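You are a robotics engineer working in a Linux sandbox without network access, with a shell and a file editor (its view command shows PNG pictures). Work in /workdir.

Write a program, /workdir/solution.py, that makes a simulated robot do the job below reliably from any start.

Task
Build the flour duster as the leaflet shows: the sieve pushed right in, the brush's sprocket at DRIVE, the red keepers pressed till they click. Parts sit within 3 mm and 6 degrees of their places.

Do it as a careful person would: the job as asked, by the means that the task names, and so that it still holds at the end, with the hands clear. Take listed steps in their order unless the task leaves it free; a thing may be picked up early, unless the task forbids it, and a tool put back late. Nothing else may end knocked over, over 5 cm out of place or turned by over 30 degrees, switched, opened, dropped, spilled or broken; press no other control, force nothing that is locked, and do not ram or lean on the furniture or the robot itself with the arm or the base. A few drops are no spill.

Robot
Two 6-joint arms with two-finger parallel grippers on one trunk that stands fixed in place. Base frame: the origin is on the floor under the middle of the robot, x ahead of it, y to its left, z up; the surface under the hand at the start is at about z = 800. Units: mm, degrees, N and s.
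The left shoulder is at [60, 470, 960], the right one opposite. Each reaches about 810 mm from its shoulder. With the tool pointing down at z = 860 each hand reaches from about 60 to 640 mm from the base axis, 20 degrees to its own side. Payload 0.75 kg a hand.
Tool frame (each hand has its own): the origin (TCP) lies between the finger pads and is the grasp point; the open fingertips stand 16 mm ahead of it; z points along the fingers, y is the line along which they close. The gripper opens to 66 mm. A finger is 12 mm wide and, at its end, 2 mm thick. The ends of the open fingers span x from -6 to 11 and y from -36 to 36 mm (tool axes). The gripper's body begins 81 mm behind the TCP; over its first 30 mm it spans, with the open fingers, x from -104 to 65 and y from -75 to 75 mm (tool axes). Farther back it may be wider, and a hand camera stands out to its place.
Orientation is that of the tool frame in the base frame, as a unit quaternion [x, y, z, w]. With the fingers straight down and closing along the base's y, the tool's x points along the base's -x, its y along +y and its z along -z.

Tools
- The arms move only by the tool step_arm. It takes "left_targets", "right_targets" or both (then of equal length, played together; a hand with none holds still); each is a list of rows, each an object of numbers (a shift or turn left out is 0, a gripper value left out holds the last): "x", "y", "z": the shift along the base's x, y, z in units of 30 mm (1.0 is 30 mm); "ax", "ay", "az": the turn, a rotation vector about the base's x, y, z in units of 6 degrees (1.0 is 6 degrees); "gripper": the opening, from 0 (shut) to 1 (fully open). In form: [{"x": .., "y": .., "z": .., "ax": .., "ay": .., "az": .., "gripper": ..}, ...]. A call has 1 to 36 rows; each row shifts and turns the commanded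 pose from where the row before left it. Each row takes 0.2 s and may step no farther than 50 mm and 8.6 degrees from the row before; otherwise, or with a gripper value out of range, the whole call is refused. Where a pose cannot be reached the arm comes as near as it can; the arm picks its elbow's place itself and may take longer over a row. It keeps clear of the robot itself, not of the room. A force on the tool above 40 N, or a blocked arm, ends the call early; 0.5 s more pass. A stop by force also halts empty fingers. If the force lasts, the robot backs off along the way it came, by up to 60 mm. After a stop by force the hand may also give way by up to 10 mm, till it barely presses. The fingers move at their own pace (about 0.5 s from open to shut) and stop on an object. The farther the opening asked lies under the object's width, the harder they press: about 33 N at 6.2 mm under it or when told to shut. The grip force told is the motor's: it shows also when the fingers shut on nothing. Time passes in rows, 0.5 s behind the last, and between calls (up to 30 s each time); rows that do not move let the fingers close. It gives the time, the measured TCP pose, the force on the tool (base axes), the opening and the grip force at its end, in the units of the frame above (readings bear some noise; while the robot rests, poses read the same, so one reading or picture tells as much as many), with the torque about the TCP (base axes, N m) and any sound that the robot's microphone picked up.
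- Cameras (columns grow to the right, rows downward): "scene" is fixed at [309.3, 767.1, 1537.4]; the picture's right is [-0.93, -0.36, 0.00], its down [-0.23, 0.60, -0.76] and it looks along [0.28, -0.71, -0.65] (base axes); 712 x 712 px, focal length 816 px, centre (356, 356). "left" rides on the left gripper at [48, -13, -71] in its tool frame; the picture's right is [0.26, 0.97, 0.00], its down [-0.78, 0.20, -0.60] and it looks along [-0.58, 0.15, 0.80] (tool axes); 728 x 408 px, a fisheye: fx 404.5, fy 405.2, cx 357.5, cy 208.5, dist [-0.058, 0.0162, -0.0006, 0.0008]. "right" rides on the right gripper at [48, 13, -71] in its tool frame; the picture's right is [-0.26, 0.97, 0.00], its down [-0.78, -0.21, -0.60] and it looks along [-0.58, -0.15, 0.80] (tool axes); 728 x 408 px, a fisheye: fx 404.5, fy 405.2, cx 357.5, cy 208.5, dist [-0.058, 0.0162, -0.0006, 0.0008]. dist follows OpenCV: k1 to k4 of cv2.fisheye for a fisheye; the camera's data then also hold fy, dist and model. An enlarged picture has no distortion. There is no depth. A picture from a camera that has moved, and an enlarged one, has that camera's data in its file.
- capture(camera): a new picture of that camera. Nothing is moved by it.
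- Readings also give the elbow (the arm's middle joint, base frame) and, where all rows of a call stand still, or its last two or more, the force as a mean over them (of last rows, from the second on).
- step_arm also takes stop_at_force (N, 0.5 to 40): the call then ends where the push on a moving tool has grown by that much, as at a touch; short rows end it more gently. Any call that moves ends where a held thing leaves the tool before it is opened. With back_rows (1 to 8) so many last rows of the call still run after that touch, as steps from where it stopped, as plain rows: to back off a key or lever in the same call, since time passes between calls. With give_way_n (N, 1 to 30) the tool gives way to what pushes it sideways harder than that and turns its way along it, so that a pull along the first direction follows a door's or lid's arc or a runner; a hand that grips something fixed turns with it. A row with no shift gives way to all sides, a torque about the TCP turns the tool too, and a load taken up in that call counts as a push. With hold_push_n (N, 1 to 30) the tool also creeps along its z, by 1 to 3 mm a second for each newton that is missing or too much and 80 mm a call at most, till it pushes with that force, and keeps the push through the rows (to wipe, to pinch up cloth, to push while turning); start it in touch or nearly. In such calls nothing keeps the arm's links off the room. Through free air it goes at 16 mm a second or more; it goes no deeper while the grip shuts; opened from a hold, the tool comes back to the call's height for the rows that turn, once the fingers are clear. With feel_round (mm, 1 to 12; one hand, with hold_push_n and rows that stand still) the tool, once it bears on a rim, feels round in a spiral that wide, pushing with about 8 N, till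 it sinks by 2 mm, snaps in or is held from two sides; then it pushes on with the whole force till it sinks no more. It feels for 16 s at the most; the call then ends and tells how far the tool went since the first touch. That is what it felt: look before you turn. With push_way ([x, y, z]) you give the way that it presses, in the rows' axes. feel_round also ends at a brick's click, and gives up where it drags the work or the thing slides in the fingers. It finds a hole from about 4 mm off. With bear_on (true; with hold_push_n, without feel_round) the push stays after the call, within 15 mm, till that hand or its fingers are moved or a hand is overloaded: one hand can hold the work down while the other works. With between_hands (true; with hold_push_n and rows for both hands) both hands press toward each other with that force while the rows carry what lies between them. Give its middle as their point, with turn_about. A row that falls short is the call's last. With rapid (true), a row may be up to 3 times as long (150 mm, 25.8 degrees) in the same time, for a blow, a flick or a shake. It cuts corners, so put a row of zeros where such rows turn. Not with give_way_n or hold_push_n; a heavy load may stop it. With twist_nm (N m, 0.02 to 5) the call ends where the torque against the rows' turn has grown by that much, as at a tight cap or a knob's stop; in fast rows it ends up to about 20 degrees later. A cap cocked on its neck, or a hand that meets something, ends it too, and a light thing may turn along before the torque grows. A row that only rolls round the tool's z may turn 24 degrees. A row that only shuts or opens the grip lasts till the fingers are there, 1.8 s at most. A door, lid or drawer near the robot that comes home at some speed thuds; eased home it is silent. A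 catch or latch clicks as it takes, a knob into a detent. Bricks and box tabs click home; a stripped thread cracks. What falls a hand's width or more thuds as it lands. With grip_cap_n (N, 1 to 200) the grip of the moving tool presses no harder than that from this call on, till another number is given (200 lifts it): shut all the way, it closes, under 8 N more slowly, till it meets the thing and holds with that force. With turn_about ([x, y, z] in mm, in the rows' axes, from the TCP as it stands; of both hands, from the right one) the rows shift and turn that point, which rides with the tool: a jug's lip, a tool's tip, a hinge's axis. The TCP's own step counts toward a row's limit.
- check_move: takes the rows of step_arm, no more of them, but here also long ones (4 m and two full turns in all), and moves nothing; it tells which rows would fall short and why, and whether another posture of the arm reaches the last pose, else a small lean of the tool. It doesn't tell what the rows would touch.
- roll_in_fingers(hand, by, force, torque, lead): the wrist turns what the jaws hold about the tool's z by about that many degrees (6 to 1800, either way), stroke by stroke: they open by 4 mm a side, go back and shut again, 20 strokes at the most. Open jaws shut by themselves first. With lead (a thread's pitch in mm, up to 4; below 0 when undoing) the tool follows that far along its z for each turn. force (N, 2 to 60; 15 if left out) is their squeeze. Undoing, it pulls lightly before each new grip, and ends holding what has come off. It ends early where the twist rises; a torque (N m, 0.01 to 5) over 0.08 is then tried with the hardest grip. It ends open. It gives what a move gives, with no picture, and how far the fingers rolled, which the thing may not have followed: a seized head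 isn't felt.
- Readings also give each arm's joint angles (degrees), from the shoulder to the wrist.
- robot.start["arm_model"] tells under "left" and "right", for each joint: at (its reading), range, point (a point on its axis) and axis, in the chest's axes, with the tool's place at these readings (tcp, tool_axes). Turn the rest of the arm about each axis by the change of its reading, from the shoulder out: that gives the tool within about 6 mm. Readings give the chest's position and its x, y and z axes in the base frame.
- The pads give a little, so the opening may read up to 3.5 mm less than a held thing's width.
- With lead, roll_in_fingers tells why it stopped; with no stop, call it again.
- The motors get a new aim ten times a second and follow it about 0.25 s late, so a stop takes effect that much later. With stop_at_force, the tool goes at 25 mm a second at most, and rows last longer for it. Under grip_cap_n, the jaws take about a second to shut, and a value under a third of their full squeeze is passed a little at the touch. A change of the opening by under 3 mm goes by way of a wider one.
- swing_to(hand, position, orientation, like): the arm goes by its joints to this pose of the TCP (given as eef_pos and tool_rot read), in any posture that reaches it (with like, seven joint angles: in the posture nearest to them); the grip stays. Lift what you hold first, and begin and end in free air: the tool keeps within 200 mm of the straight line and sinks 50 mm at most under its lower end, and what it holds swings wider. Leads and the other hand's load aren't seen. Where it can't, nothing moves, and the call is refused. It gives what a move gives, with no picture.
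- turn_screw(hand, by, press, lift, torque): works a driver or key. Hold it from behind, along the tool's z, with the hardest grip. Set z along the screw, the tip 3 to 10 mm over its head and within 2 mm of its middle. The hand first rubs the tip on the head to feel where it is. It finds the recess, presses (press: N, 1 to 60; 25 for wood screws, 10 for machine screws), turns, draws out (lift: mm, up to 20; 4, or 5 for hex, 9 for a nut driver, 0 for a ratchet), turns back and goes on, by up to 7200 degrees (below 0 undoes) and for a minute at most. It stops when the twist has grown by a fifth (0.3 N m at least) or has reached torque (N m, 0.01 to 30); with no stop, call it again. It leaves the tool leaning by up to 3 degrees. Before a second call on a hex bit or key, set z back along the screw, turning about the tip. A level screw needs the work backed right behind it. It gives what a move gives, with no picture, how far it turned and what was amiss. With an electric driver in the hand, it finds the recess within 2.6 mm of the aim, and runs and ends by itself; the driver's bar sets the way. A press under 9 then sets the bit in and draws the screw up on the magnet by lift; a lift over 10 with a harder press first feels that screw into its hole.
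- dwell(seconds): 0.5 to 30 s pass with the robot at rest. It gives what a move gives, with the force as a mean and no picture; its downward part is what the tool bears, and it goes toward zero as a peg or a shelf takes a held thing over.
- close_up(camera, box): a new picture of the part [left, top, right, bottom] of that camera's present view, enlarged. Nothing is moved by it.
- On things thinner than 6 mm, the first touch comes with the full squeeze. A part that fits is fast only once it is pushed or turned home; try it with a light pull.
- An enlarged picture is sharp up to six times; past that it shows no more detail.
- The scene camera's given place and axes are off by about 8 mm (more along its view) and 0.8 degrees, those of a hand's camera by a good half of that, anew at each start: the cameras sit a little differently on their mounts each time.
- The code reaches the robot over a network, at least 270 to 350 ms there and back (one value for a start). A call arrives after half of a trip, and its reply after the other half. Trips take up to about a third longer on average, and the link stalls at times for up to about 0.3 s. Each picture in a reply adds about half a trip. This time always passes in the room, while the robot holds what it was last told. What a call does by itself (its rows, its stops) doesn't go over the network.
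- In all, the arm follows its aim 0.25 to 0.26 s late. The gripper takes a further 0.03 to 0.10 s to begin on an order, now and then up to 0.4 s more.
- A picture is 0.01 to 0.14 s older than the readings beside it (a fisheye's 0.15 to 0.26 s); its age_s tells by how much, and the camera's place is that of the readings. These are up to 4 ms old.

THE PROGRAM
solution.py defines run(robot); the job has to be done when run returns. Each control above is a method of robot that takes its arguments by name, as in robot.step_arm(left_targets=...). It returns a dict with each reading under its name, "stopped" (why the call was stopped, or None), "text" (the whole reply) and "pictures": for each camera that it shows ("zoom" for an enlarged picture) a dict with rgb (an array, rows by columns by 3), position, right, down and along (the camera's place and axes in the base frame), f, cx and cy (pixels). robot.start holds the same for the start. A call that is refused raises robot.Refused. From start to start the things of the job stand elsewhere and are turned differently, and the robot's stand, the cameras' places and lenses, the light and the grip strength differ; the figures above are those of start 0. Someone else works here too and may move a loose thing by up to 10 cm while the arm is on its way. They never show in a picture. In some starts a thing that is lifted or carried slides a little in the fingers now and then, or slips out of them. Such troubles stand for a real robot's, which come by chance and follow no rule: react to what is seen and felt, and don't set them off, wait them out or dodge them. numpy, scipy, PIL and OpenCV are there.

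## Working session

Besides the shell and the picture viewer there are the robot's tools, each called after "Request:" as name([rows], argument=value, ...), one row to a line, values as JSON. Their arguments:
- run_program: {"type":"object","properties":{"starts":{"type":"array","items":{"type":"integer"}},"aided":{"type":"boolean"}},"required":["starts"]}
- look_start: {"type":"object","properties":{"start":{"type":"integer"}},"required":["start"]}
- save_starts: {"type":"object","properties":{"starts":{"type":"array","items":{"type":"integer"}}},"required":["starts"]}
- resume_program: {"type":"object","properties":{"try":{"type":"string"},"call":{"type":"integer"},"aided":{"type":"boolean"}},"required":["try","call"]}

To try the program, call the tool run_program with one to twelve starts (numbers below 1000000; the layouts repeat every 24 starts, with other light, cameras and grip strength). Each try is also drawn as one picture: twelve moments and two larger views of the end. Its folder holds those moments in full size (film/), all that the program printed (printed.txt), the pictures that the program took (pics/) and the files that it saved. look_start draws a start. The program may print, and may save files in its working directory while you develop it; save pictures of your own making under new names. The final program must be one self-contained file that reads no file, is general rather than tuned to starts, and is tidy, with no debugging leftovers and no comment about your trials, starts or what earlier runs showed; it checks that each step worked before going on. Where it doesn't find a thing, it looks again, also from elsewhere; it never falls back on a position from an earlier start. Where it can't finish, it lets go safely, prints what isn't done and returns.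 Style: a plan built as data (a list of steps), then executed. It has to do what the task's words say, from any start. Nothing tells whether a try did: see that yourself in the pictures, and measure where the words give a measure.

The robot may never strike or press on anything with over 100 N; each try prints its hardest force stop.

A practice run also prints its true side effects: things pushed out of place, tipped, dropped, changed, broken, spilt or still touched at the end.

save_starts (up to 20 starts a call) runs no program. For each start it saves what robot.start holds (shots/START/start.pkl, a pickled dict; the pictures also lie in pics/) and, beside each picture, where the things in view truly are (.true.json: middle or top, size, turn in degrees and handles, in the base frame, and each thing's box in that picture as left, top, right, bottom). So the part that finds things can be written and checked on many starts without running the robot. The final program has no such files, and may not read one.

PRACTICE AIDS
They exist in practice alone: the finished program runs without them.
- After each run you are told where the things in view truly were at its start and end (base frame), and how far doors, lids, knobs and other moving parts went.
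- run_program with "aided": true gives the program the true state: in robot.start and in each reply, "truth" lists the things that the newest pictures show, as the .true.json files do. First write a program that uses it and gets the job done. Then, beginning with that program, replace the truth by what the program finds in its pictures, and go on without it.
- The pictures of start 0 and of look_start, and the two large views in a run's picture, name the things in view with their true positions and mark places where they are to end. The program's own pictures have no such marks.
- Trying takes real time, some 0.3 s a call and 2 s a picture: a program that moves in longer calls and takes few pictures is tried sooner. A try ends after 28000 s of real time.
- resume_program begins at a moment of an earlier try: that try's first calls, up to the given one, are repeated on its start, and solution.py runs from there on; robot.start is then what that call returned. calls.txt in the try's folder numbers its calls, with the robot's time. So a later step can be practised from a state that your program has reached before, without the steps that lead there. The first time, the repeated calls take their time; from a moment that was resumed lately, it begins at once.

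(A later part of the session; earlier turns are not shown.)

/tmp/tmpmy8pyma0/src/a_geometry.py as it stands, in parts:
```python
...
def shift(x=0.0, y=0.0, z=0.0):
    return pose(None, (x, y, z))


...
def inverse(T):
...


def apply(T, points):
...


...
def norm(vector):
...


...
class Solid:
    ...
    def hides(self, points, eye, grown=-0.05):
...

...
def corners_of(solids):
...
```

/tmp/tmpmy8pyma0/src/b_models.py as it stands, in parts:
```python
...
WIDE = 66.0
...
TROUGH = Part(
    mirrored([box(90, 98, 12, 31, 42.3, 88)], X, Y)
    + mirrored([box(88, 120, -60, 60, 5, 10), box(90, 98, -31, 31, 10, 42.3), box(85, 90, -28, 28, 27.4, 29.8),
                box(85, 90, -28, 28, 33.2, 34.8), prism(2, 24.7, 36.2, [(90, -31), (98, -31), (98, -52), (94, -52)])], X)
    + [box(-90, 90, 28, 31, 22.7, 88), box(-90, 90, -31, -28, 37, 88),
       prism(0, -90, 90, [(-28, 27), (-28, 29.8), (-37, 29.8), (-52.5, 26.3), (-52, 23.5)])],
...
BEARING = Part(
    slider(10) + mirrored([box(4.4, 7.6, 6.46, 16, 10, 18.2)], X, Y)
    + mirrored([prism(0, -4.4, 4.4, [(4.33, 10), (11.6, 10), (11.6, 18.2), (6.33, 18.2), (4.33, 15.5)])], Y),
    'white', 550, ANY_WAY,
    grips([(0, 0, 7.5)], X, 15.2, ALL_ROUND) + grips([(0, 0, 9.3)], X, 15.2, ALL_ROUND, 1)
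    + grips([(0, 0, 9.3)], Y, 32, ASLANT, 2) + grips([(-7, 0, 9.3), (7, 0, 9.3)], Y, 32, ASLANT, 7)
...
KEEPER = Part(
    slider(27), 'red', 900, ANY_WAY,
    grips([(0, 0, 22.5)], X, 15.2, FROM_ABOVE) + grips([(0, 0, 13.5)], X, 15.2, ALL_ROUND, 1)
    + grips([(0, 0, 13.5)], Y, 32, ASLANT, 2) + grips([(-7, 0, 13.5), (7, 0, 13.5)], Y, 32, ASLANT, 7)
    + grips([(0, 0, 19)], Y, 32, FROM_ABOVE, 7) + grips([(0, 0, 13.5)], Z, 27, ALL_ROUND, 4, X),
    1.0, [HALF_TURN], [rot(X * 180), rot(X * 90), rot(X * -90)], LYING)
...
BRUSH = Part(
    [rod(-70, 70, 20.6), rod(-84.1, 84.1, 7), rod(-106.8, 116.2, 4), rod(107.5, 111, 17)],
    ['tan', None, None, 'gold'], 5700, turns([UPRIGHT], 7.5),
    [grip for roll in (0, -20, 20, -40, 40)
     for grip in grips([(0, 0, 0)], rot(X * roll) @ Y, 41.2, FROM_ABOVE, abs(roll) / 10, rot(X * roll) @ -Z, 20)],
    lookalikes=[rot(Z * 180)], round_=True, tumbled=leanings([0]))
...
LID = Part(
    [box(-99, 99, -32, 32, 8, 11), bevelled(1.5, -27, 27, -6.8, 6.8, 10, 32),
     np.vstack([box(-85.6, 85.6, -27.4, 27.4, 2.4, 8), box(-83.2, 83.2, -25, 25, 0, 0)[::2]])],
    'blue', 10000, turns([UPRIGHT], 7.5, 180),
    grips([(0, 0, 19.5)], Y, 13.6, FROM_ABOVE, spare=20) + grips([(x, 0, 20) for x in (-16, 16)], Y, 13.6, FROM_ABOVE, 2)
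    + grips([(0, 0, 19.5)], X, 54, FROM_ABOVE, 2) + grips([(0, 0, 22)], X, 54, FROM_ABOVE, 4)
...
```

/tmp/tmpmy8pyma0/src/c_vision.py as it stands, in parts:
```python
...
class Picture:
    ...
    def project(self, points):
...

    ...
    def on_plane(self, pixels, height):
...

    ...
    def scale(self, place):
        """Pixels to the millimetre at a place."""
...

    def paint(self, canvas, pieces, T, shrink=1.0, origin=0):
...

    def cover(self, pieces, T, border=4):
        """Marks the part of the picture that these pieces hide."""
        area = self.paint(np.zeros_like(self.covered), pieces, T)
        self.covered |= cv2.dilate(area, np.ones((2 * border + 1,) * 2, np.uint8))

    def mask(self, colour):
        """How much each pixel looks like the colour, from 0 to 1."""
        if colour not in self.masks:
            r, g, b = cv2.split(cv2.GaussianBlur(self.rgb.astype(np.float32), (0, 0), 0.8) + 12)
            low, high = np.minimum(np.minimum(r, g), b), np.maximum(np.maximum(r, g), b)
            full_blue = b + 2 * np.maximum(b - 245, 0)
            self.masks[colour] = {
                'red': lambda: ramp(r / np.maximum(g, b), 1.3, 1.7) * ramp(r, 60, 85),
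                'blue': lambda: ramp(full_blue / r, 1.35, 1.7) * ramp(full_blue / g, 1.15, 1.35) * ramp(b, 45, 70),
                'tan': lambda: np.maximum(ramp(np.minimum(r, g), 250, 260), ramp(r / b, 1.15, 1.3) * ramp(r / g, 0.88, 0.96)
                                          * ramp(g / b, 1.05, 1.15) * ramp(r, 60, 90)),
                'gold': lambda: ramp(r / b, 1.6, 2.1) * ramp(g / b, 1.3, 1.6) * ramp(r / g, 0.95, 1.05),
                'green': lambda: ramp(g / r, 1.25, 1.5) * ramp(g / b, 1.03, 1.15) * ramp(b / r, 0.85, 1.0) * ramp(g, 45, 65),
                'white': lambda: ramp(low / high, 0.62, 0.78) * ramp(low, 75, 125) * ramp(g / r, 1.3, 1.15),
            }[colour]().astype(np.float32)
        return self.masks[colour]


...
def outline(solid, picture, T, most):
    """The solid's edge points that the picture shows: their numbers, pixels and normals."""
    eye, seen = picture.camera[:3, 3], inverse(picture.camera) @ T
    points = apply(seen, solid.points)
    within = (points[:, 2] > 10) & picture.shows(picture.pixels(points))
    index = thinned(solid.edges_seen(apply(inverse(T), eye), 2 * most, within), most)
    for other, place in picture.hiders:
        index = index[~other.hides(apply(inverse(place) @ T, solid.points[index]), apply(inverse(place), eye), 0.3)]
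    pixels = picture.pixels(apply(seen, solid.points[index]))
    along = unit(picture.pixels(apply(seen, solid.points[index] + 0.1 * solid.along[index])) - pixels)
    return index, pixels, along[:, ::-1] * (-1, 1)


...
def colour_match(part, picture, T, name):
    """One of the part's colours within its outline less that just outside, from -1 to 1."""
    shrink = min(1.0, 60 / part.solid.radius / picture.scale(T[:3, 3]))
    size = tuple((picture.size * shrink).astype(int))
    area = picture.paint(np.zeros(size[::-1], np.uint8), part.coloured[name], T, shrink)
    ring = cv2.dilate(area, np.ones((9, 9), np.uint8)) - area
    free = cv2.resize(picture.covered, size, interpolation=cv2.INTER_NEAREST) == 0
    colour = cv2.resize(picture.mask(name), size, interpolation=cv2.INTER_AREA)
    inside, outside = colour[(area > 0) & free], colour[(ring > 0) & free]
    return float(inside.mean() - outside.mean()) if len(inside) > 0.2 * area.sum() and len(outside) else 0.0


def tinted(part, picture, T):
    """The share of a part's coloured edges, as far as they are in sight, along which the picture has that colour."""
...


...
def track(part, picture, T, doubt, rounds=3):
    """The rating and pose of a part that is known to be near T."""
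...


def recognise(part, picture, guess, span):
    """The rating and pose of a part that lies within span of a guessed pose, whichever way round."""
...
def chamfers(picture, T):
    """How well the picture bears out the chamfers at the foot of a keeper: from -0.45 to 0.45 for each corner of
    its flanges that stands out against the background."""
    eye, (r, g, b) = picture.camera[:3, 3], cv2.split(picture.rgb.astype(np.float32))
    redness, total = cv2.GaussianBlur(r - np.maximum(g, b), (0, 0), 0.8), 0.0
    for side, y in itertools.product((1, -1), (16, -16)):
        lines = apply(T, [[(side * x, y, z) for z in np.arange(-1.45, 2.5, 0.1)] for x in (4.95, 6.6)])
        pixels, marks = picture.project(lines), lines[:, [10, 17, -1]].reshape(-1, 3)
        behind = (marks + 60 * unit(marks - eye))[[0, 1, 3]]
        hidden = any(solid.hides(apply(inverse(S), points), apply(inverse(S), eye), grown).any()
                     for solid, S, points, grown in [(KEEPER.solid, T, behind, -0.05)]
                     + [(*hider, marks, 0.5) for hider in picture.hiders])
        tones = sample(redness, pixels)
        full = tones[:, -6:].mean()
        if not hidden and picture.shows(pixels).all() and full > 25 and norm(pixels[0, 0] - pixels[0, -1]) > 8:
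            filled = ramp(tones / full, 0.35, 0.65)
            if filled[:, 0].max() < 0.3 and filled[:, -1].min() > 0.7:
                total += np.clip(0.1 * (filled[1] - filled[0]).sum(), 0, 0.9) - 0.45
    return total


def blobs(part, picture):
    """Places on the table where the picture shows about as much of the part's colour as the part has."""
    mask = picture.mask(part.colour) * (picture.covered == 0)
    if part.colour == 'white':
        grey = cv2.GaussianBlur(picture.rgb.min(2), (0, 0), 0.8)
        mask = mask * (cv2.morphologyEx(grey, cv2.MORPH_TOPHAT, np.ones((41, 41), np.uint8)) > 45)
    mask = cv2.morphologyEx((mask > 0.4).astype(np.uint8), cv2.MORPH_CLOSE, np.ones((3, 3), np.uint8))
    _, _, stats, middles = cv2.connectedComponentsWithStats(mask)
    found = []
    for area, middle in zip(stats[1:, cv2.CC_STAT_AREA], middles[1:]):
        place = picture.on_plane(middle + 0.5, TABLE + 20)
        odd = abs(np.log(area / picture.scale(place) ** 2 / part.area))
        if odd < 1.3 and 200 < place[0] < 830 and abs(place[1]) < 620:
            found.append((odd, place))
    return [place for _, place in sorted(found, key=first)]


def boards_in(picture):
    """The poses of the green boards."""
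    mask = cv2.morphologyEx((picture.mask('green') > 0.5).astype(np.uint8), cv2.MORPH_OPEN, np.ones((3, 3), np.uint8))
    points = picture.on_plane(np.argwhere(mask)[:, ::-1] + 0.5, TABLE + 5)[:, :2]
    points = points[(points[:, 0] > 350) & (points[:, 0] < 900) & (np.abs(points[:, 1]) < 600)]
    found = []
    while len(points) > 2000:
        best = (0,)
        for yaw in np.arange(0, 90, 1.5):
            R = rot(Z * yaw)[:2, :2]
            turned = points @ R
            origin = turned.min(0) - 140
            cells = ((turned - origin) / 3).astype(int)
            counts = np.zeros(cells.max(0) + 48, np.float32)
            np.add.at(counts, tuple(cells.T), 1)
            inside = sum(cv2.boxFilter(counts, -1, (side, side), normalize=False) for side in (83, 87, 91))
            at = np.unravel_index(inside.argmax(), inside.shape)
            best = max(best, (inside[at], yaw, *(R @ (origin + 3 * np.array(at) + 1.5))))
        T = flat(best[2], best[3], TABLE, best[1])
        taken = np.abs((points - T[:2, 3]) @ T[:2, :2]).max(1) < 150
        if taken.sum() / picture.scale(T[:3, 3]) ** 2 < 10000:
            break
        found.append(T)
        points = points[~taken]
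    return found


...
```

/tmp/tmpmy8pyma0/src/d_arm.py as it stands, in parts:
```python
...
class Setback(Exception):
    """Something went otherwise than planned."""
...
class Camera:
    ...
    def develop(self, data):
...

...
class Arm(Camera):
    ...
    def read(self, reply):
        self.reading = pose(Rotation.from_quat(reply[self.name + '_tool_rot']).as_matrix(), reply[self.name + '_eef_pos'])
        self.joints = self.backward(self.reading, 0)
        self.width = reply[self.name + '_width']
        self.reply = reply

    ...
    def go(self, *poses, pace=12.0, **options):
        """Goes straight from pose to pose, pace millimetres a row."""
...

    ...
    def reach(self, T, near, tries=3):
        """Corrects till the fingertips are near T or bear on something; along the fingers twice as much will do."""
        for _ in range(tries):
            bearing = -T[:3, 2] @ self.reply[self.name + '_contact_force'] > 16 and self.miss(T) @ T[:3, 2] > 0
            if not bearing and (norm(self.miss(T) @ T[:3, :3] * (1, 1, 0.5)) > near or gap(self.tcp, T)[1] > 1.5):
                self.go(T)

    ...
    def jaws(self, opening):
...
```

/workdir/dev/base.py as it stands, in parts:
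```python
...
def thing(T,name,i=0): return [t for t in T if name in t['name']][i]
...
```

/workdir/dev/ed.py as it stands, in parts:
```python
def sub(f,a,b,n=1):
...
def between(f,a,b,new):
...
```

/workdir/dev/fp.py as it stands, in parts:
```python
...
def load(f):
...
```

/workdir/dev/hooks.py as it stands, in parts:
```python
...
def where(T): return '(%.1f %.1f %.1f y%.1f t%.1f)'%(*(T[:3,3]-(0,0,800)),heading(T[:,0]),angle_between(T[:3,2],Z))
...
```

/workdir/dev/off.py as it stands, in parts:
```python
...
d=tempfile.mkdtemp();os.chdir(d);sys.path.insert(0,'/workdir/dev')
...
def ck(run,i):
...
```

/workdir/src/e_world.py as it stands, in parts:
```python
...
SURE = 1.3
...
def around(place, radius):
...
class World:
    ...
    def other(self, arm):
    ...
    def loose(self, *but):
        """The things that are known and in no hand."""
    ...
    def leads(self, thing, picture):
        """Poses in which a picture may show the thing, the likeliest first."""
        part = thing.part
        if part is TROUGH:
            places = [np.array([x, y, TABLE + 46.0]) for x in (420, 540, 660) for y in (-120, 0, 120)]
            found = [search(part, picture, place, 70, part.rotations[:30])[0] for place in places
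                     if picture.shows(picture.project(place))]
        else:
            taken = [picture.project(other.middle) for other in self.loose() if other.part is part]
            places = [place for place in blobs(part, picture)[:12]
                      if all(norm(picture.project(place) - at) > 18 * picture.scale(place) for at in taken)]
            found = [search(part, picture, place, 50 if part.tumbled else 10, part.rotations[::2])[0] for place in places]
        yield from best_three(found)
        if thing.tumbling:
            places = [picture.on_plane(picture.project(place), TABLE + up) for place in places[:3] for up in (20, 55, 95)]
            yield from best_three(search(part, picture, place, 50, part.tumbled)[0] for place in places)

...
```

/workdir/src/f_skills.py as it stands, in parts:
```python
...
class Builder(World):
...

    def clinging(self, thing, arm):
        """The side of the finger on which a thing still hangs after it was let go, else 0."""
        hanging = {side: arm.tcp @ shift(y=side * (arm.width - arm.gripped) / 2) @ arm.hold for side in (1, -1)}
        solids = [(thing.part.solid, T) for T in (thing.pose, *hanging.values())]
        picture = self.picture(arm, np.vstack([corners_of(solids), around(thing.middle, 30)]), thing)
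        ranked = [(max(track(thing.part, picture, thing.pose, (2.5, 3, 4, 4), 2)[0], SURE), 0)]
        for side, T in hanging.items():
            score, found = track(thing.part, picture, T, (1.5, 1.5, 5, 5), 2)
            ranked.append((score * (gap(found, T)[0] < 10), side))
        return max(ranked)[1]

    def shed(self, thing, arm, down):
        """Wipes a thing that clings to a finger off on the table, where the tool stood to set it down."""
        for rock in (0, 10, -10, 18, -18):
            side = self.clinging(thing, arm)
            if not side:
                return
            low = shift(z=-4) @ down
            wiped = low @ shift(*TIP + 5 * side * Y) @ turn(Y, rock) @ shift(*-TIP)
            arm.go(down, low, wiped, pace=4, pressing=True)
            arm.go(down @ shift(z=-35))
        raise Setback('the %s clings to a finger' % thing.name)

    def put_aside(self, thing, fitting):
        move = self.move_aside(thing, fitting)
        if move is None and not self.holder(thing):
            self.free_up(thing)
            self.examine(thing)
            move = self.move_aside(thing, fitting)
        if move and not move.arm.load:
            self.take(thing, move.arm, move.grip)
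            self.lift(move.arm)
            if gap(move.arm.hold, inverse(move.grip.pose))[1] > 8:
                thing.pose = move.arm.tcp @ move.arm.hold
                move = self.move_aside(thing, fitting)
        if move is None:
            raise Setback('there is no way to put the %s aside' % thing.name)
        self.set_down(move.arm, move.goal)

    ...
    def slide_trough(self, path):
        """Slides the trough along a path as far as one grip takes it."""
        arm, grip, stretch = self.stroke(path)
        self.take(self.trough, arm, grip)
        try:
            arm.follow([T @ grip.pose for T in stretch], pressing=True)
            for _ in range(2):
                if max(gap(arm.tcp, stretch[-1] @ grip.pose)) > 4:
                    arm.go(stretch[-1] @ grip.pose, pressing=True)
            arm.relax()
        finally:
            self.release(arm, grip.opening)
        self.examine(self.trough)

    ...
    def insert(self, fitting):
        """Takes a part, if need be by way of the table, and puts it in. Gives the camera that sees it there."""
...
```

```bash
cd /workdir && python - <<'E'
import sys;sys.path.insert(0,'dev')
from ed import *
between('src/f_skills.py','''    def clinging(''','''    def put_aside(''','''    def clinging(self, thing, arm):
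        """Whether a thing still hangs on one of the fingers after it was let go."""
        hanging = [arm.tcp @ shift(y=side * (arm.width - arm.gripped) / 2) @ arm.hold for side in (1, -1)]
        solids = [(thing.part.solid, T) for T in (thing.pose, *hanging)]
        picture = self.picture(arm, np.vstack([corners_of(solids), around(thing.middle, 30)]), thing)
        lying = max(track(thing.part, picture, thing.pose, (2.5, 3, 4, 4), 2)[0], SURE)
        found = [track(thing.part, picture, T, (1.5, 1.5, 5, 5), 2) for T in hanging]
        return any(score > lying and gap(T, guess)[0] < 10 for (score, T), guess in zip(found, hanging))

    def shed(self, thing, arm, down):
        """A thing that clings to a finger is taken down to the table again, squeezed and let go anew."""
        for opening in (arm.width, WIDE) * 3:
            if not self.clinging(thing, arm):
                return
            arm.go(shift(z=3) @ down)
            arm.jaws(0)
            arm.jaws(opening)
            arm.go(down @ shift(z=-35))
        raise Setback('the %s clings to a finger' % thing.name)

''')
between('src/c_vision.py','''def blobs(''','''def boards_in(''','''def blobs(part, picture, known=()):
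    """Places on the table where the picture shows about as much of the part's colour as the part has,
    leaving out some known solids."""
    mask = picture.mask(part.colour) * (picture.covered == 0)
    for solid, T in known:
        mask = mask * (picture.area_of(solid.pieces, T, 2) == 0)
    if part.colour == 'white':
        grey = cv2.GaussianBlur(picture.rgb.min(2), (0, 0), 0.8)
        mask = mask * (cv2.morphologyEx(grey, cv2.MORPH_TOPHAT, np.ones((41, 41), np.uint8)) > 45)
    mask = cv2.morphologyEx((mask > 0.4).astype(np.uint8), cv2.MORPH_CLOSE, np.ones((3, 3), np.uint8))
    _, _, stats, middles = cv2.connectedComponentsWithStats(mask)
    found = []
    for area, middle in zip(stats[1:, cv2.CC_STAT_AREA], middles[1:]):
        place = picture.on_plane(middle + 0.5, TABLE + 20)
        odd = abs(np.log(area / picture.scale(place) ** 2 / part.area))
        if odd < 1.3 and 200 < place[0] < 830 and abs(place[1]) < 620:
            found.append((odd, place))
    return [place for _, place in sorted(found, key=first)[:12]]


''')
between('src/c_vision.py','''    def cover(''','''    def mask(''','''    def area_of(self, pieces, T, border):
        area = self.paint(np.zeros_like(self.covered), pieces, T)
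        return cv2.dilate(area, np.ones((2 * border + 1,) * 2, np.uint8))

    def cover(self, pieces, T):
        """Marks the part of the picture that these pieces hide."""
        self.covered |= self.area_of(pieces, T, 4)

    def hidden(self, points, grown):
        """Which of these points lie behind something."""
        eye, behind = self.camera[:3, 3], np.zeros(len(points), bool)
        for solid, T in self.hiders:
            behind |= solid.hides(apply(inverse(T), points), apply(inverse(T), eye), grown)
        return behind

''')
sub('src/c_vision.py','''    for other, place in picture.hiders:
        index = index[~other.hides(apply(inverse(place) @ T, solid.points[index]), apply(inverse(place), eye), 0.3)]
''','''    index = index[~picture.hidden(apply(T, solid.points[index]), 0.3)]
''')
sub('src/c_vision.py','''        hidden = any(solid.hides(apply(inverse(S), points), apply(inverse(S), eye), grown).any()
                     for solid, S, points, grown in [(KEEPER.solid, T, behind, -0.05)]
                     + [(*hider, marks, 0.5) for hider in picture.hiders])
''','''        hidden = KEEPER.solid.hides(apply(inverse(T), behind), apply(inverse(T), eye)).any() or picture.hidden(marks, 0.5).any()
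''')
sub('src/c_vision.py','''    free = cv2.resize(picture.covered, size, interpolation=cv2.INTER_NEAREST) == 0
''','''    covered = cv2.resize(picture.covered, size, interpolation=cv2.INTER_NEAREST)
    for solid, S in picture.hiders:
        skin, eye = apply(inverse(S) @ T, part.solid.skin), apply(inverse(S), picture.camera[:3, 3])
        if part.tumbled and solid is TROUGH.solid and solid.hides(skin, eye).mean() > 0.15:
            picture.paint(covered, solid.pieces, S, shrink)
    free = covered == 0
''')
sub('src/e_world.py','''            taken = [picture.project(other.middle) for other in self.loose() if other.part is part]
            places = [place for place in blobs(part, picture)[:12]
                      if all(norm(picture.project(place) - at) > 18 * picture.scale(place) for at in taken)]
''','''            taken, places = [picture.project(other.middle) for other in self.loose() if other.part is part], []
            for place in blobs(part, picture, [other.solid for other in self.loose()]) + blobs(part, picture):
                if all(norm(picture.project(place) - at) > 18 * picture.scale(place) for at in taken):
                    places.append(place)
                    taken.append(picture.project(place))
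''')
E
cat > dev/t_lost.py <<'E'
import sys,json;sys.path.insert(0,'/workdir/dev')
from off import *
import fp
from PIL import Image
for run,i,pic,true in (('051_start208',7,'142_scene',(454,154)),('051_start209',7,'164_scene',(439,173))):
    job=ck(run,i);d=json.load(open('/workdir/runs/%s/pics/%s.json'%(run,pic)));d['rgb']=np.array(Image.open('/workdir/runs/%s/pics/%s.png'%(run,pic)).convert('RGB'))
    p=job.scene.develop(d);th=[t for t in job.things if t.part is BEARING and t.seat is None][0];th.pose=None
    print(true,[where(T) for T in job.leads(th,p)])
for n in (292,303):
    p,items=fp.load('/workdir/runs/051_start202/fits/%d_spot_lid.pkl'%n);s,T=recognise(LID,p,items[0][1],34);print(s,where(T))
for f in ('049_start108/fits/187','049_start108/fits/189','049_start108/fits/191','050_start109/fits/267','050_start109/fits/265'):
    p,items=fp.load('/workdir/runs/%s_spot_brush.pkl'%f);s,T=recognise(BRUSH,p,items[0][1],34);print(s,where(T))
E
python dev/t_lost.py
```

```text
(454, 154) ['(589.7 221.7 20.0 y-60.0 t90.0)', '(451.2 154.5 11.4 y30.0 t20.0)', '(568.0 -185.6 11.4 y0.0 t20.0)']
(439, 173) ['(440.8 193.6 20.0 y-120.0 t90.0)', '(525.8 552.6 11.4 y0.0 t20.0)', '(316.8 -297.2 11.4 y0.0 t20.0)']
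0.35997176987875 (421.1 26.8 0.8 y38.2 t1.7)
1.6525258462945656 (437.9 6.1 8.4 y37.6 t3.0)
1.450911021085524 (361.0 19.4 60.5 y-144.3 t2.2)
1.6688973957185975 (360.0 21.0 60.2 y-144.4 t2.4)
1.3770471619352713 (361.0 23.4 58.4 y-144.4 t2.4)
0.2364912476991151 (411.4 42.9 71.0 y37.8 t1.8)
1.6139128311579634 (400.1 56.4 79.8 y-145.6 t14.5)
```

```bash
cd /workdir && python - <<'E'
import sys;sys.path.insert(0,'dev')
from ed import *
between('src/c_vision.py','''def colour_match(''','''def tinted(''','''def colour_match(part, picture, T, name):
    """One of the part's colours within its outline less that just outside, from -1 to 1.
    A long part that lies partly behind the trough may be judged by the rest."""
    shrink = min(1.0, 60 / part.solid.radius / picture.scale(T[:3, 3]))
    size = tuple((picture.size * shrink).astype(int))
    area = picture.paint(np.zeros(size[::-1], np.uint8), part.coloured[name], T, shrink)
    ring = cv2.dilate(area, np.ones((9, 9), np.uint8)) - area
    colour = cv2.resize(picture.mask(name), size, interpolation=cv2.INTER_AREA)
    covers = [cv2.resize(picture.covered, size, interpolation=cv2.INTER_NEAREST)]
    if part.tumbled and picture.hidden(apply(T, part.solid.skin), 0).mean() > 0.15:
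        covers += [picture.paint(covers[0].copy(), solid.pieces, S, shrink)
                   for solid, S in picture.hiders if solid is TROUGH.solid]

    def contrast(covered):
        inside, outside = colour[(area > 0) & (covered == 0)], colour[(ring > 0) & (covered == 0)]
        return float(inside.mean() - outside.mean()) if len(inside) > 0.2 * area.sum() and len(outside) else 0.0

    return max(map(contrast, covers))


''')
E
python dev/t_lost.py; sl(){ grep -v "== step\|  ray" runs/$1/trace.txt | awk -F'[][ ]' "\$2>=$2 && \$2<=$3" | cut -c1-${4:-150}; }; sl 051_start114 60 112; sl 051_start206 300 330
```

```text
(454, 154) ['(589.7 221.7 20.0 y-60.0 t90.0)', '(451.2 154.5 11.4 y30.0 t20.0)', '(568.0 -185.6 11.4 y0.0 t20.0)']
(439, 173) ['(440.8 193.6 20.0 y-120.0 t90.0)', '(525.8 552.6 11.4 y0.0 t20.0)', '(316.8 -297.2 11.4 y0.0 t20.0)']
0.8249224565719416 (421.1 26.8 0.8 y38.2 t1.7)
1.6525258462945656 (437.9 6.1 8.4 y37.6 t3.0)
1.6768854402867306 (361.2 19.9 59.7 y-144.4 t2.9)
1.6688973957185975 (360.0 21.0 60.2 y-144.4 t2.4)
1.3770471619352713 (361.0 23.4 58.4 y-144.4 t2.4)
1.2242538938153518 (408.6 48.7 78.1 y-143.6 t2.5)
1.615664546787531 (400.1 56.4 79.8 y-145.6 t12.5)
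[60 141s] free 0 0.6s
[60 141s] stroke 7 of 24 to (557.1 39.7 0.0 y-110.8 t0.0) goal (385.0 50.0 0.0 y-146.0 t0.0)
[60 141s] take trough left w8 pad [-94.  20.  79.] tilt 45 q [-36.  50.  54.  34.  40. -50.]
[62 147s] refine trough edges 0.32 rating 1.12 (630.1 35.4 -1.5 y-95.9 t0.8) moved 1.5 0.8 err [ 2.5 10.9 -1.5] y1 tilt 0
[65 152s]   reach 2 [ 1.   1.3 -0.7] (2,)
[66 154s]   push lag [ -0.8   0.4 -10.9] F [-13.1, 9.6, 1.9] w 25.8
[67 155s]   reach 1 [9.4 1.  6.8] (1.3, 2)
[68 156s]   took w 7.9
[69 160s] STOPPED stopped in row 9 (left hand): the held thing left the tool; the commanded pose is now the measured one
[71 162s] PRINT bring the trough within reach: the left arm did not get there: stopped in row 9 (left hand): the held thing left the tool; the command
[75 167s] spot trough left 1.17 (611.2 37.0 -0.7 y91.9 t0.4) err [ 2.3  3.7 -0.7] y-179 tilt 0 0.8s
[77 171s] spot trough left 1.01 (612.3 24.7 -1.7 y-87.9 t0.5) err [ 3.3 -8.7 -1.7] y1 tilt 0 0.8s
[80 177s] spot trough scene 1.73 (611.8 43.3 -1.7 y-88.4 t0.2) err [ 2.7 10.4 -1.7] y1 tilt 0 0.9s
[82 183s] spot trough left 1.61 (611.7 44.3 -1.1 y-88.2 t0.1) err [ 2.7 11.2 -1.1] y1 tilt 0 0.7s
[82 183s] stroke 22 of 22 to (385.0 50.0 0.0 y-146.0 t0.0) goal (385.0 50.0 0.0 y-146.0 t0.0)
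[82 183s] take trough left w62 pad [-40.   0.  79.] tilt 53 q [-22.  60.  39. -53.  65. -97.]
[84 191s] refine trough edges 0.49 rating 1.68 (610.8 43.6 -1.6 y-88.3 t0.1) moved 2.0 0.1 err [ 1.8 10.6 -1.6] y1 tilt 0
[87 198s]   home_in True 3 [ 1.3 -0.7 -1.8] [ 0.   0.2 -0.1]
[88 200s]   push lag [-1.5  0.7 -2.4] F [-11.5, 5.4, 1.6] w 66.1
[90 202s]   reach 2 [ 3.9 -0.6 -2.6] (1.3, 2)
[91 204s]   took w 61.9
[92 210s]   push lag [-10.2  -9.2   6.8] F [18.6, -9.0, -3.6] w 62.2
[93 211s]   push lag [-0.7 -4.6  6.7] F [28.4, -14.5, -4.8] w 62.2
[94 213s] STOPPED stopped in row 2 (left hand): the force on the tool passed its limit at 40 N (the readings are from after the stop); the commanded p
[96 216s] PRINT bring the trough within reach: the left arm did not get there: stopped in row 2 (left hand): the force on the tool passed its limit at
[100 225s] spot trough left 1.64 (386.4 56.1 -0.9 y-143.2 t0.2) err [ 2.5  7.1 -0.9] y1 tilt 0 0.8s
[102 230s] spot sieve left 1.74 (666.0 306.4 16.5 y77.9 t0.8) err [-3.1 11.4 -0.5] y1 tilt 0 0.5s
[102 230s] move_aside 0.2s
[102 230s] take sieve left w32 pad [  0. -28.   9.] tilt 31 q [-16.  50.  60.   3.  40.  -5.]
[104 233s] refine sieve edges 0.46 rating 1.38 (664.7 306.0 18.0 y77.4 t0.6) moved 2.0 0.7 err [-4.3 11.   1. ] y0 tilt 0
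[106 237s]   push lag [ 0.2  1.6 -0.6] F [-12.2, 2.7, 1.5] w 48.0
[107 238s]   reach 1 [-0.4  0.1 -0.9] (1.3, 2)
[108 240s]   took w 31.3
[109 242s] set_down sieve (370.0 420.0 -0.5 y-135.0 t0.0) q [ -16.   24.  114.   15.   70. -160.]
[111 248s] hold sieve True 0.51 w31.3 moved [ 0.5  0.1  0.9 -0.8 -0.  -0. ] err [-5.7  5.9  0.8] y2 tilt 3
[112 251s]   reach 1 [ 0.8  0.7 -0.2] (3,)
[300 624s]   reach 2 [ 0.6  0.6 -1. ] (1.3, 2)
[301 626s]   took w 55.3
[302 628s] insert lid q [ 48.  54.  41.  37.  79. -83.]
[305 636s] trough by left 0.52 moved [-0.2  1.5 -0.5 -0.   0.  -0. ] (376.0 58.8 0.3 y-144.6 t0.3) err [-3.2  0.8  0.3] y0 tilt 0
[305 636s] hold lid True 0.43 w55.3 moved [-0.5 -1.8  2.6  0.2  0.6 -0.9] err [-3.7  1.2 -0.1] y1 tilt 2
[307 644s] trough by left 0.57 moved [ 2.3 -1.2 -0.7 -0.1 -0.3  0.3] (372.8 58.2 -0.3 y-144.3 t0.1) err [-6.2  0.3 -0.3] y1 tilt 0
[307 644s] hold lid True 0.38 w55.3 moved [ 0.3  2.6  1.2 -0.4 -1.8  0.5] err [-6.3 -0.8 -0.1] y1 tilt 2
[310 654s]   home_in True 3 [-0.3  0.5  1.3] [-0. -0.  0.]
[314 660s]   home_in True 2 [ 0.3  0.5 -1.8] [-0.   0.1 -0.1]
[317 666s]   home_in True 1 [-0.2 -0.2  3. ] [0.4 0.2 0.1]
[319 669s] PRINT put the lid on: the lid cannot be held steady over its place
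[323 677s] spot trough left 1.80 (374.8 60.5 -1.0 y-144.7 t0.2) err [-4.1  2.4 -1. ] y0 tilt 0 0.5s
[323 677s] insert lid q [ 48.  54.  40.  37.  79. -82.]
[327 685s] trough by left 0.51 moved [0.6 2.1 0.3 0.1 0.2 0.1] (375.6 58.8 0.3 y-144.6 t0.2) err [-3.5  0.8  0.3] y0 tilt 0
[327 685s] hold lid True 0.48 w55.3 moved [ 0.1 -2.8 -1.2  0.3  0.8 -0.4] err [-4.5  0.7  0.5] y0 tilt 1
[329 693s] trough by left 0.56 moved [ 2.2 -1.  -0.7 -0.1 -0.3  0.3] (372.7 58.1 -0.4 y-144.3 t0.1) err [-6.3  0.2 -0.4] y1 tilt 0
[329 693s] hold lid True 0.37 w55.3 moved [ 0.2  2.   1.1 -0.3 -1.7  0.7] err [-6.6 -0.  -0.5] y-0 tilt 1
```

```bash
cd /workdir && python - <<'E'
import sys;sys.path.insert(0,'dev')
from ed import *
sub('src/f_skills.py','''                if max(gap(arm.tcp, stretch[-1] @ grip.pose)) > 4:''','''                if max(gap(arm.tcp, stretch[-1] @ grip.pose)) > 4 and norm(arm.force) < 25:''')
sub('src/d_arm.py','''        self.width = reply[self.name + '_width']
''','''        self.width, self.force = reply[self.name + '_width'], np.array(reply[self.name + '_contact_force'])
''')
sub('src/d_arm.py','''-T[:3, 2] @ self.reply[self.name + '_contact_force'] > 16''','''-T[:3, 2] @ self.force > 16''')
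E
dev/stub.sh "**hooks.mixed({},p=0.3,most=3)"; df -h /workdir | tail -1
```

```text
/dev/vda        252G   17G   66G  20% /
```

Request:
run_program(starts=[202,208,209,210,211,212,213,214,215,216,217,218], aided=true)

```text
start 202: the program ran to its end; ended at 686 s after 303 calls; force stops 0; side effects: none; picture: runs/054_start202/film.png
truly, at the start (base frame, mm): flour duster trough middle [403.0, 59.0, 844.0], turned 33.0 degrees; sieve drawer middle [441.0, 306.0, 812.0], turned -17.0 degrees; shaft bearing middle [567.0, 21.0, 809.0], turned 175.0 degrees; shaft bearing middle [582.0, 86.0, 809.0], turned 177.0 degrees; brush roller middle [515.0, -231.0, 833.0], turned -82.0 degrees; duster lid middle [650.0, -242.0, 824.0], turned 140.0 degrees; bearing keeper middle [593.0, 343.0, 821.0], turned 96.0 degrees; bearing keeper middle [607.0, 168.0, 813.0], turned 119.0 degrees; green fittings board middle [588.0, -217.0, 818.0], turned -82.0 degrees
truly, at the end (base frame, mm): flour duster trough middle [384.0, 46.0, 844.0], turned -139.0 degrees; sieve drawer middle [368.0, 64.0, 837.0], turned -139.0 degrees; shaft bearing middle [313.0, -15.0, 851.0], turned -139.0 degrees; shaft bearing middle [455.0, 107.0, 851.0], turned 41.0 degrees; brush roller middle [382.0, 43.0, 856.0], turned -139.0 degrees; duster lid middle [384.0, 46.0, 896.0], turned -139.0 degrees; bearing keeper middle [455.0, 107.0, 874.0], turned 41.0 degrees; bearing keeper middle [312.0, -15.0, 874.0], turned 40.0 degrees
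truly, parts that move: dial turns from 0 (shut) to 355 (open) degrees: 0 at the start, 0 to 0 on the way, 0 at the end

start 208: the program ran to its end; ended at 892 s after 399 calls; force stops 0; side effects: none; picture: runs/054_start208/film.png
truly, at the start (base frame, mm): flour duster trough middle [684.0, 75.0, 844.0], turned 156.0 degrees; sieve drawer middle [543.0, 498.0, 814.0], turned -172.0 degrees; shaft bearing middle [499.0, 98.0, 809.0], turned 20.0 degrees; shaft bearing middle [585.0, 213.0, 809.0], turned 25.0 degrees; brush roller middle [571.0, -262.0, 833.0], turned -82.0 degrees; duster lid middle [742.0, -301.0, 824.0], turned -96.0 degrees; bearing keeper middle [634.0, 386.0, 821.0], turned 99.0 degrees; bearing keeper middle [502.0, 181.0, 813.0], turned -115.0 degrees; green parts board middle [690.0, 379.0, 808.0], turned -91.0 degrees; green fittings board middle [644.0, -248.0, 818.0], turned -82.0 degrees
truly, at the end (base frame, mm): flour duster trough middle [435.0, -66.0, 844.0], turned -146.0 degrees; sieve drawer middle [422.0, -46.0, 837.0], turned -146.0 degrees; shaft bearing middle [563.0, 142.0, 809.0], turned -38.0 degrees; shaft bearing middle [513.0, -13.0, 851.0], turned 34.0 degrees; brush roller middle [572.0, -265.0, 833.0], turned -82.0 degrees; duster lid middle [744.0, -303.0, 824.0], turned -96.0 degrees; bearing keeper middle [634.0, 386.0, 821.0], turned 99.0 degrees; bearing keeper middle [478.0, 239.0, 813.0], turned -120.0 degrees
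truly, parts that move: dial turns from 0 (shut) to 355 (open) degrees: 0 at the start, 0 to 0 on the way, 0 at the end

start 209: the program ran to its end; ended at 657 s after 295 calls; force stops 0; side effects: none; picture: runs/054_start209/film.png
truly, at the start (base frame, mm): flour duster trough middle [571.0, -53.0, 844.0], turned 157.0 degrees; sieve drawer middle [635.0, 381.0, 815.0], turned 81.0 degrees; shaft bearing middle [514.0, 251.0, 817.0], turned 112.0 degrees; shaft bearing middle [589.0, 92.0, 809.0], turned -59.0 degrees; brush roller middle [561.0, -346.0, 833.0], turned -89.0 degrees; duster lid middle [666.0, -438.0, 824.0], turned -91.0 degrees; bearing keeper middle [445.0, 373.0, 813.0], turned -10.0 degrees; bearing keeper middle [527.0, 296.0, 821.0], turned -32.0 degrees; tool box lid middle [570.0, 885.0, 975.0], turned to -0.0 degrees (shut 0.0, open 100.0); dial middle [540.0, 550.0, 848.0], turned to 0.0 degrees (shut 0.0, open 355.0); steel tool box middle [575.0, 894.0, 885.0], turned -90.0 degrees; kitchen timer middle [540.0, 550.0, 817.0], turned -90.0 degrees
truly, at the end (base frame, mm): flour duster trough middle [388.0, 50.0, 844.0], turned -150.0 degrees; sieve drawer middle [377.0, 71.0, 837.0], turned -150.0 degrees; shaft bearing middle [469.0, 97.0, 851.0], turned 30.0 degrees; shaft bearing middle [307.0, 2.0, 851.0], turned -150.0 degrees; brush roller middle [385.0, 47.0, 856.0], turned -150.0 degrees; duster lid middle [388.0, 50.0, 896.0], turned 30.0 degrees; bearing keeper middle [469.0, 97.0, 874.0], turned 30.0 degrees; bearing keeper middle [307.0, 2.0, 874.0], turned -149.0 degrees
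truly, parts that move: tool box lid turns from 0 (shut) to 100 (open) degrees: -0 at the start, -0 to -0 on the way, -0 at the end; dial turns from 0 (shut) to 355 (open) degrees: 0 at the start, 0 to 0 on the way, 0 at the end

start 210: the program ran to its end; ended at 707 s after 315 calls; force stops 0; side effects: none; picture: runs/054_start210/film.png
truly, at the start (base frame, mm): flour duster trough middle [628.0, 24.0, 844.0], turned -97.0 degrees; sieve drawer middle [669.0, 295.0, 824.0], turned 77.0 degrees; shaft bearing middle [535.0, 415.0, 817.0], turned -103.0 degrees; shaft bearing middle [461.0, 61.0, 809.0], turned -15.0 degrees; brush roller middle [537.0, -267.0, 833.0], turned -96.0 degrees; duster lid middle [459.0, -248.0, 821.0], turned 86.0 degrees; bearing keeper middle [431.0, 300.0, 813.0], turned -84.0 degrees; bearing keeper middle [461.0, 220.0, 813.0], turned 6.0 degrees; green parts board middle [635.0, 330.0, 808.0], turned -93.0 degrees; dial middle [540.0, 600.0, 848.0], turned to 0.0 degrees (shut 0.0, open 355.0)
truly, at the end (base frame, mm): flour duster trough middle [382.0, 43.0, 844.0], turned -147.0 degrees; sieve drawer middle [369.0, 63.0, 837.0], turned -147.0 degrees; shaft bearing middle [461.0, 94.0, 851.0], turned -147.0 degrees; shaft bearing middle [304.0, -9.0, 851.0], turned 33.0 degrees; brush roller middle [380.0, 40.0, 856.0], turned -146.0 degrees; duster lid middle [382.0, 42.0, 896.0], turned 33.0 degrees; bearing keeper middle [460.0, 94.0, 874.0], turned -146.0 degrees; bearing keeper middle [304.0, -9.0, 874.0], turned 33.0 degrees
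truly, parts that move: dial turns from 0 (shut) to 355 (open) degrees: 0 at the start, 0 to 0 on the way, 0 at the end

start 211: the program ran to its end; ended at 720 s after 339 calls; force stops 0; side effects: none; picture: runs/054_start211/film.png
truly, at the start (base frame, mm): flour duster trough middle [470.0, -84.0, 844.0], turned 163.0 degrees; sieve drawer middle [697.0, 144.0, 822.0], turned -92.0 degrees; shaft bearing middle [351.0, 298.0, 809.0], turned -112.0 degrees; shaft bearing middle [488.0, 249.0, 808.0], turned 2.0 degrees; brush roller middle [528.0, -354.0, 833.0], turned -100.0 degrees; duster lid middle [696.0, -461.0, 824.0], turned -81.0 degrees; bearing keeper middle [411.0, 236.0, 813.0], turned -123.0 degrees; bearing keeper middle [390.0, 53.0, 813.0], turned -55.0 degrees; green parts board middle [640.0, 220.0, 808.0], turned -90.0 degrees; green fittings board middle [602.0, -363.0, 818.0], turned -100.0 degrees
truly, at the end (base frame, mm): flour duster trough middle [375.0, 49.0, 844.0], turned -145.0 degrees; sieve drawer middle [361.0, 68.0, 837.0], turned -145.0 degrees; shaft bearing middle [452.0, 103.0, 851.0], turned -144.0 degrees; shaft bearing middle [299.0, -6.0, 851.0], turned 35.0 degrees; brush roller middle [372.0, 47.0, 856.0], turned -144.0 degrees; duster lid middle [374.0, 48.0, 896.0], turned 35.0 degrees; bearing keeper middle [452.0, 103.0, 874.0], turned -145.0 degrees; bearing keeper middle [298.0, -6.0, 874.0], turned -144.0 degrees
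truly, parts that move: dial turns from 0 (shut) to 355 (open) degrees: 0 at the start, 0 to 0 on the way, 0 at the end

start 212: the program ran to its end; ended at 1089 s after 502 calls; force stops 0; side effects: none; picture: runs/054_start212/film.png
truly, at the start (base frame, mm): flour duster trough middle [575.0, 13.0, 844.0], turned 10.0 degrees; sieve drawer middle [711.0, 320.0, 824.0], turned -90.0 degrees; shaft bearing middle [576.0, 337.0, 817.0], turned 116.0 degrees; shaft bearing middle [501.0, 157.0, 809.0], turned 49.0 degrees; brush roller middle [531.0, -265.0, 833.0], turned -81.0 degrees; duster lid middle [660.0, -328.0, 824.0], turned 69.0 degrees; bearing keeper middle [548.0, 481.0, 813.0], turned 93.0 degrees; bearing keeper middle [553.0, 408.0, 821.0], turned 44.0 degrees; green parts board middle [640.0, 320.0, 808.0], turned -90.0 degrees; dial middle [540.0, 600.0, 848.0], turned to 0.0 degrees (shut 0.0, open 355.0); kitchen timer middle [540.0, 600.0, 817.0], turned -90.0 degrees
truly, at the end (base frame, mm): flour duster trough middle [383.0, 58.0, 844.0], turned -144.0 degrees; sieve drawer middle [369.0, 79.0, 837.0], turned -144.0 degrees; shaft bearing middle [307.0, 3.0, 851.0], turned -144.0 degrees; shaft bearing middle [460.0, 113.0, 851.0], turned 36.0 degrees; brush roller middle [380.0, 55.0, 856.0], turned -144.0 degrees; duster lid middle [383.0, 58.0, 896.0], turned 36.0 degrees; bearing keeper middle [459.0, 113.0, 874.0], turned 36.0 degrees; bearing keeper middle [307.0, 4.0, 874.0], turned 36.0 degrees
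truly, parts that move: dial turns from 0 (shut) to 355 (open) degrees: 0 at the start, 0 to 0 on the way, 0 at the end

start 213: the program ran to its end; ended at 726 s after 323 calls; force stops 0; side effects: none; picture: runs/054_start213/film.png
truly, at the start (base frame, mm): flour duster trough middle [565.0, 38.0, 844.0], turned 81.0 degrees; sieve drawer middle [711.0, 320.0, 824.0], turned -90.0 degrees; shaft bearing middle [610.0, 291.0, 817.0], turned 0.0 degrees; shaft bearing middle [607.0, 469.0, 808.0], turned 94.0 degrees; brush roller middle [563.0, -291.0, 833.0], turned -87.0 degrees; duster lid middle [712.0, -322.0, 824.0], turned 122.0 degrees; bearing keeper middle [389.0, 299.0, 813.0], turned 96.0 degrees; bearing keeper middle [395.0, 226.0, 813.0], turned 161.0 degrees; green parts board middle [640.0, 320.0, 808.0], turned -90.0 degrees
truly, at the end (base frame, mm): flour duster trough middle [390.0, 49.0, 844.0], turned -152.0 degrees; sieve drawer middle [380.0, 70.0, 837.0], turned -152.0 degrees; shaft bearing middle [307.0, 4.0, 851.0], turned 28.0 degrees; shaft bearing middle [473.0, 93.0, 851.0], turned -152.0 degrees; brush roller middle [387.0, 47.0, 856.0], turned -152.0 degrees; duster lid middle [389.0, 48.0, 896.0], turned -152.0 degrees; bearing keeper middle [473.0, 93.0, 874.0], turned 28.0 degrees; bearing keeper middle [307.0, 4.0, 874.0], turned -152.0 degrees
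truly, parts that move: dial turns from 0 (shut) to 355 (open) degrees: 0 at the start, 0 to 0 on the way, 0 at the end

start 214: the program ran to its end; ended at 715 s after 310 calls; force stops 0; side effects: none; picture: runs/054_start214/film.png
truly, at the start (base frame, mm): flour duster trough middle [537.0, 83.0, 844.0], turned 138.0 degrees; sieve drawer middle [791.0, 392.0, 824.0], turned 25.0 degrees; shaft bearing middle [594.0, 470.0, 817.0], turned -6.0 degrees; shaft bearing middle [635.0, 347.0, 817.0], turned -31.0 degrees; brush roller middle [564.0, -281.0, 833.0], turned -78.0 degrees; duster lid middle [722.0, -300.0, 824.0], turned -141.0 degrees; bearing keeper middle [531.0, 419.0, 808.0], turned -91.0 degrees; bearing keeper middle [560.0, 344.0, 821.0], turned -19.0 degrees
truly, at the end (base frame, mm): flour duster trough middle [426.0, 53.0, 844.0], turned -151.0 degrees; sieve drawer middle [415.0, 74.0, 837.0], turned -151.0 degrees; shaft bearing middle [508.0, 98.0, 851.0], turned -151.0 degrees; shaft bearing middle [344.0, 7.0, 851.0], turned -151.0 degrees; brush roller middle [423.0, 50.0, 856.0], turned -151.0 degrees; duster lid middle [427.0, 52.0, 896.0], turned -151.0 degrees; bearing keeper middle [345.0, 7.0, 874.0], turned -150.0 degrees; bearing keeper middle [508.0, 99.0, 874.0], turned -151.0 degrees
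truly, parts that move: dial turns from 0 (shut) to 355 (open) degrees: 0 at the start, 0 to 0 on the way, 0 at the end

start 215: the program ran to its end; ended at 1099 s after 558 calls; force stops 0; side effects: none; picture: runs/054_start215/film.png
truly, at the start (base frame, mm): flour duster trough middle [617.0, 35.0, 844.0], turned -143.0 degrees; sieve drawer middle [740.0, 410.0, 820.0], turned -169.0 degrees; shaft bearing middle [500.0, 200.0, 815.0], turned -80.0 degrees; shaft bearing middle [433.0, 241.0, 809.0], turned 68.0 degrees; brush roller middle [518.0, -294.0, 833.0], turned -80.0 degrees; duster lid middle [670.0, -329.0, 824.0], turned 74.0 degrees; bearing keeper middle [415.0, 335.0, 813.0], turned 140.0 degrees; bearing keeper middle [563.0, 250.0, 821.0], turned -75.0 degrees; green parts board middle [640.0, 320.0, 808.0], turned -90.0 degrees; green fittings board middle [590.0, -277.0, 818.0], turned -80.0 degrees
truly, at the end (base frame, mm): flour duster trough middle [377.0, 53.0, 844.0], turned -144.0 degrees; sieve drawer middle [362.0, 72.0, 837.0], turned -144.0 degrees; shaft bearing middle [394.0, 80.0, 841.0], turned 105.0 degrees; shaft bearing middle [453.0, 109.0, 851.0], turned 36.0 degrees; brush roller middle [518.0, -294.0, 833.0], turned -80.0 degrees; duster lid middle [670.0, -329.0, 824.0], turned 74.0 degrees; bearing keeper middle [415.0, 335.0, 813.0], turned 140.0 degrees; bearing keeper middle [563.0, 250.0, 821.0], turned -75.0 degrees
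truly, parts that move: dial turns from 0 (shut) to 355 (open) degrees: 0 at the start, 0 to 0 on the way, 0 at the end

start 216: the program ran to its end; ended at 684 s after 308 calls; force stops 0; side effects: none; picture: runs/054_start216/film.png
truly, at the start (base frame, mm): flour duster trough middle [600.0, -22.0, 844.0], turned 129.0 degrees; sieve drawer middle [743.0, 353.0, 821.0], turned -129.0 degrees; shaft bearing middle [356.0, 219.0, 809.0], turned -60.0 degrees; shaft bearing middle [493.0, 164.0, 813.0], turned 103.0 degrees; brush roller middle [521.0, -345.0, 833.0], turned -85.0 degrees; duster lid middle [636.0, -304.0, 824.0], turned -110.0 degrees; bearing keeper middle [511.0, 382.0, 821.0], turned 141.0 degrees; bearing keeper middle [428.0, 252.0, 813.0], turned -37.0 degrees; green parts board middle [640.0, 270.0, 808.0], turned -90.0 degrees
truly, at the end (base frame, mm): flour duster trough middle [377.0, 50.0, 844.0], turned -148.0 degrees; sieve drawer middle [365.0, 71.0, 837.0], turned -148.0 degrees; shaft bearing middle [457.0, 100.0, 851.0], turned -148.0 degrees; shaft bearing middle [298.0, -1.0, 851.0], turned -148.0 degrees; brush roller middle [374.0, 47.0, 856.0], turned -148.0 degrees; duster lid middle [376.0, 50.0, 896.0], turned -148.0 degrees; bearing keeper middle [456.0, 100.0, 874.0], turned 33.0 degrees; bearing keeper middle [298.0, 0.0, 874.0], turned -148.0 degrees
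truly, parts that move: dial turns from 0 (shut) to 355 (open) degrees: 0 at the start, 0 to 0 on the way, 0 at the end

start 217: the program ran to its end; ended at 1145 s after 589 calls; force stops 0; side effects: none; picture: runs/054_start217/film.png
truly, at the start (base frame, mm): flour duster trough middle [617.0, 7.0, 844.0], turned 176.0 degrees; sieve drawer middle [711.0, 320.0, 824.0], turned -90.0 degrees; shaft bearing middle [462.0, 277.0, 809.0], turned 163.0 degrees; shaft bearing middle [540.0, 241.0, 817.0], turned 155.0 degrees; brush roller middle [530.0, -245.0, 833.0], turned -101.0 degrees; duster lid middle [666.0, -322.0, 824.0], turned -72.0 degrees; bearing keeper middle [566.0, 343.0, 821.0], turned 76.0 degrees; bearing keeper middle [542.0, 144.0, 813.0], turned 69.0 degrees; green fittings board middle [604.0, -255.0, 818.0], turned -101.0 degrees
truly, at the end (base frame, mm): flour duster trough middle [387.0, 55.0, 844.0], turned -146.0 degrees; sieve drawer middle [375.0, 75.0, 837.0], turned -146.0 degrees; brush roller middle [384.0, 52.0, 856.0], turned -146.0 degrees; duster lid middle [398.0, 67.0, 904.0], turned 34.0 degrees; bearing keeper middle [309.0, 3.0, 874.0], turned 34.0 degrees
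truly, parts that move: dial turns from 0 (shut) to 355 (open) degrees: 0 at the start, 0 to 0 on the way, 0 at the end

start 218: the program ran to its end; ended at 1120 s after 537 calls; force stops 0; side effects: duster brush on the floor; picture: runs/054_start218/film.png
truly, at the start (base frame, mm): flour duster trough middle [531.0, 21.0, 844.0], turned -136.0 degrees; sieve drawer middle [692.0, 308.0, 824.0], turned -78.0 degrees; shaft bearing middle [588.0, 223.0, 817.0], turned 3.0 degrees; shaft bearing middle [379.0, 255.0, 809.0], turned -24.0 degrees; brush roller middle [551.0, -304.0, 833.0], turned -95.0 degrees; duster lid middle [680.0, -311.0, 824.0], turned -95.0 degrees; bearing keeper middle [534.0, 456.0, 819.0], turned 12.0 degrees; bearing keeper middle [584.0, 298.0, 821.0], turned -122.0 degrees
truly, at the end (base frame, mm): flour duster trough middle [379.0, 51.0, 844.0], turned -147.0 degrees; sieve drawer middle [367.0, 71.0, 837.0], turned -147.0 degrees; shaft bearing middle [300.0, 0.0, 851.0], turned 32.0 degrees; shaft bearing middle [457.0, 102.0, 851.0], turned 33.0 degrees; duster lid middle [680.0, -311.0, 824.0], turned -95.0 degrees; bearing keeper middle [534.0, 456.0, 819.0], turned 12.0 degrees; bearing keeper middle [585.0, 298.0, 821.0], turned -122.0 degrees
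truly, parts that move: dial turns from 0 (shut) to 355 (open) degrees: 0 at the start, 0 to 0 on the way, 0 at the end
```

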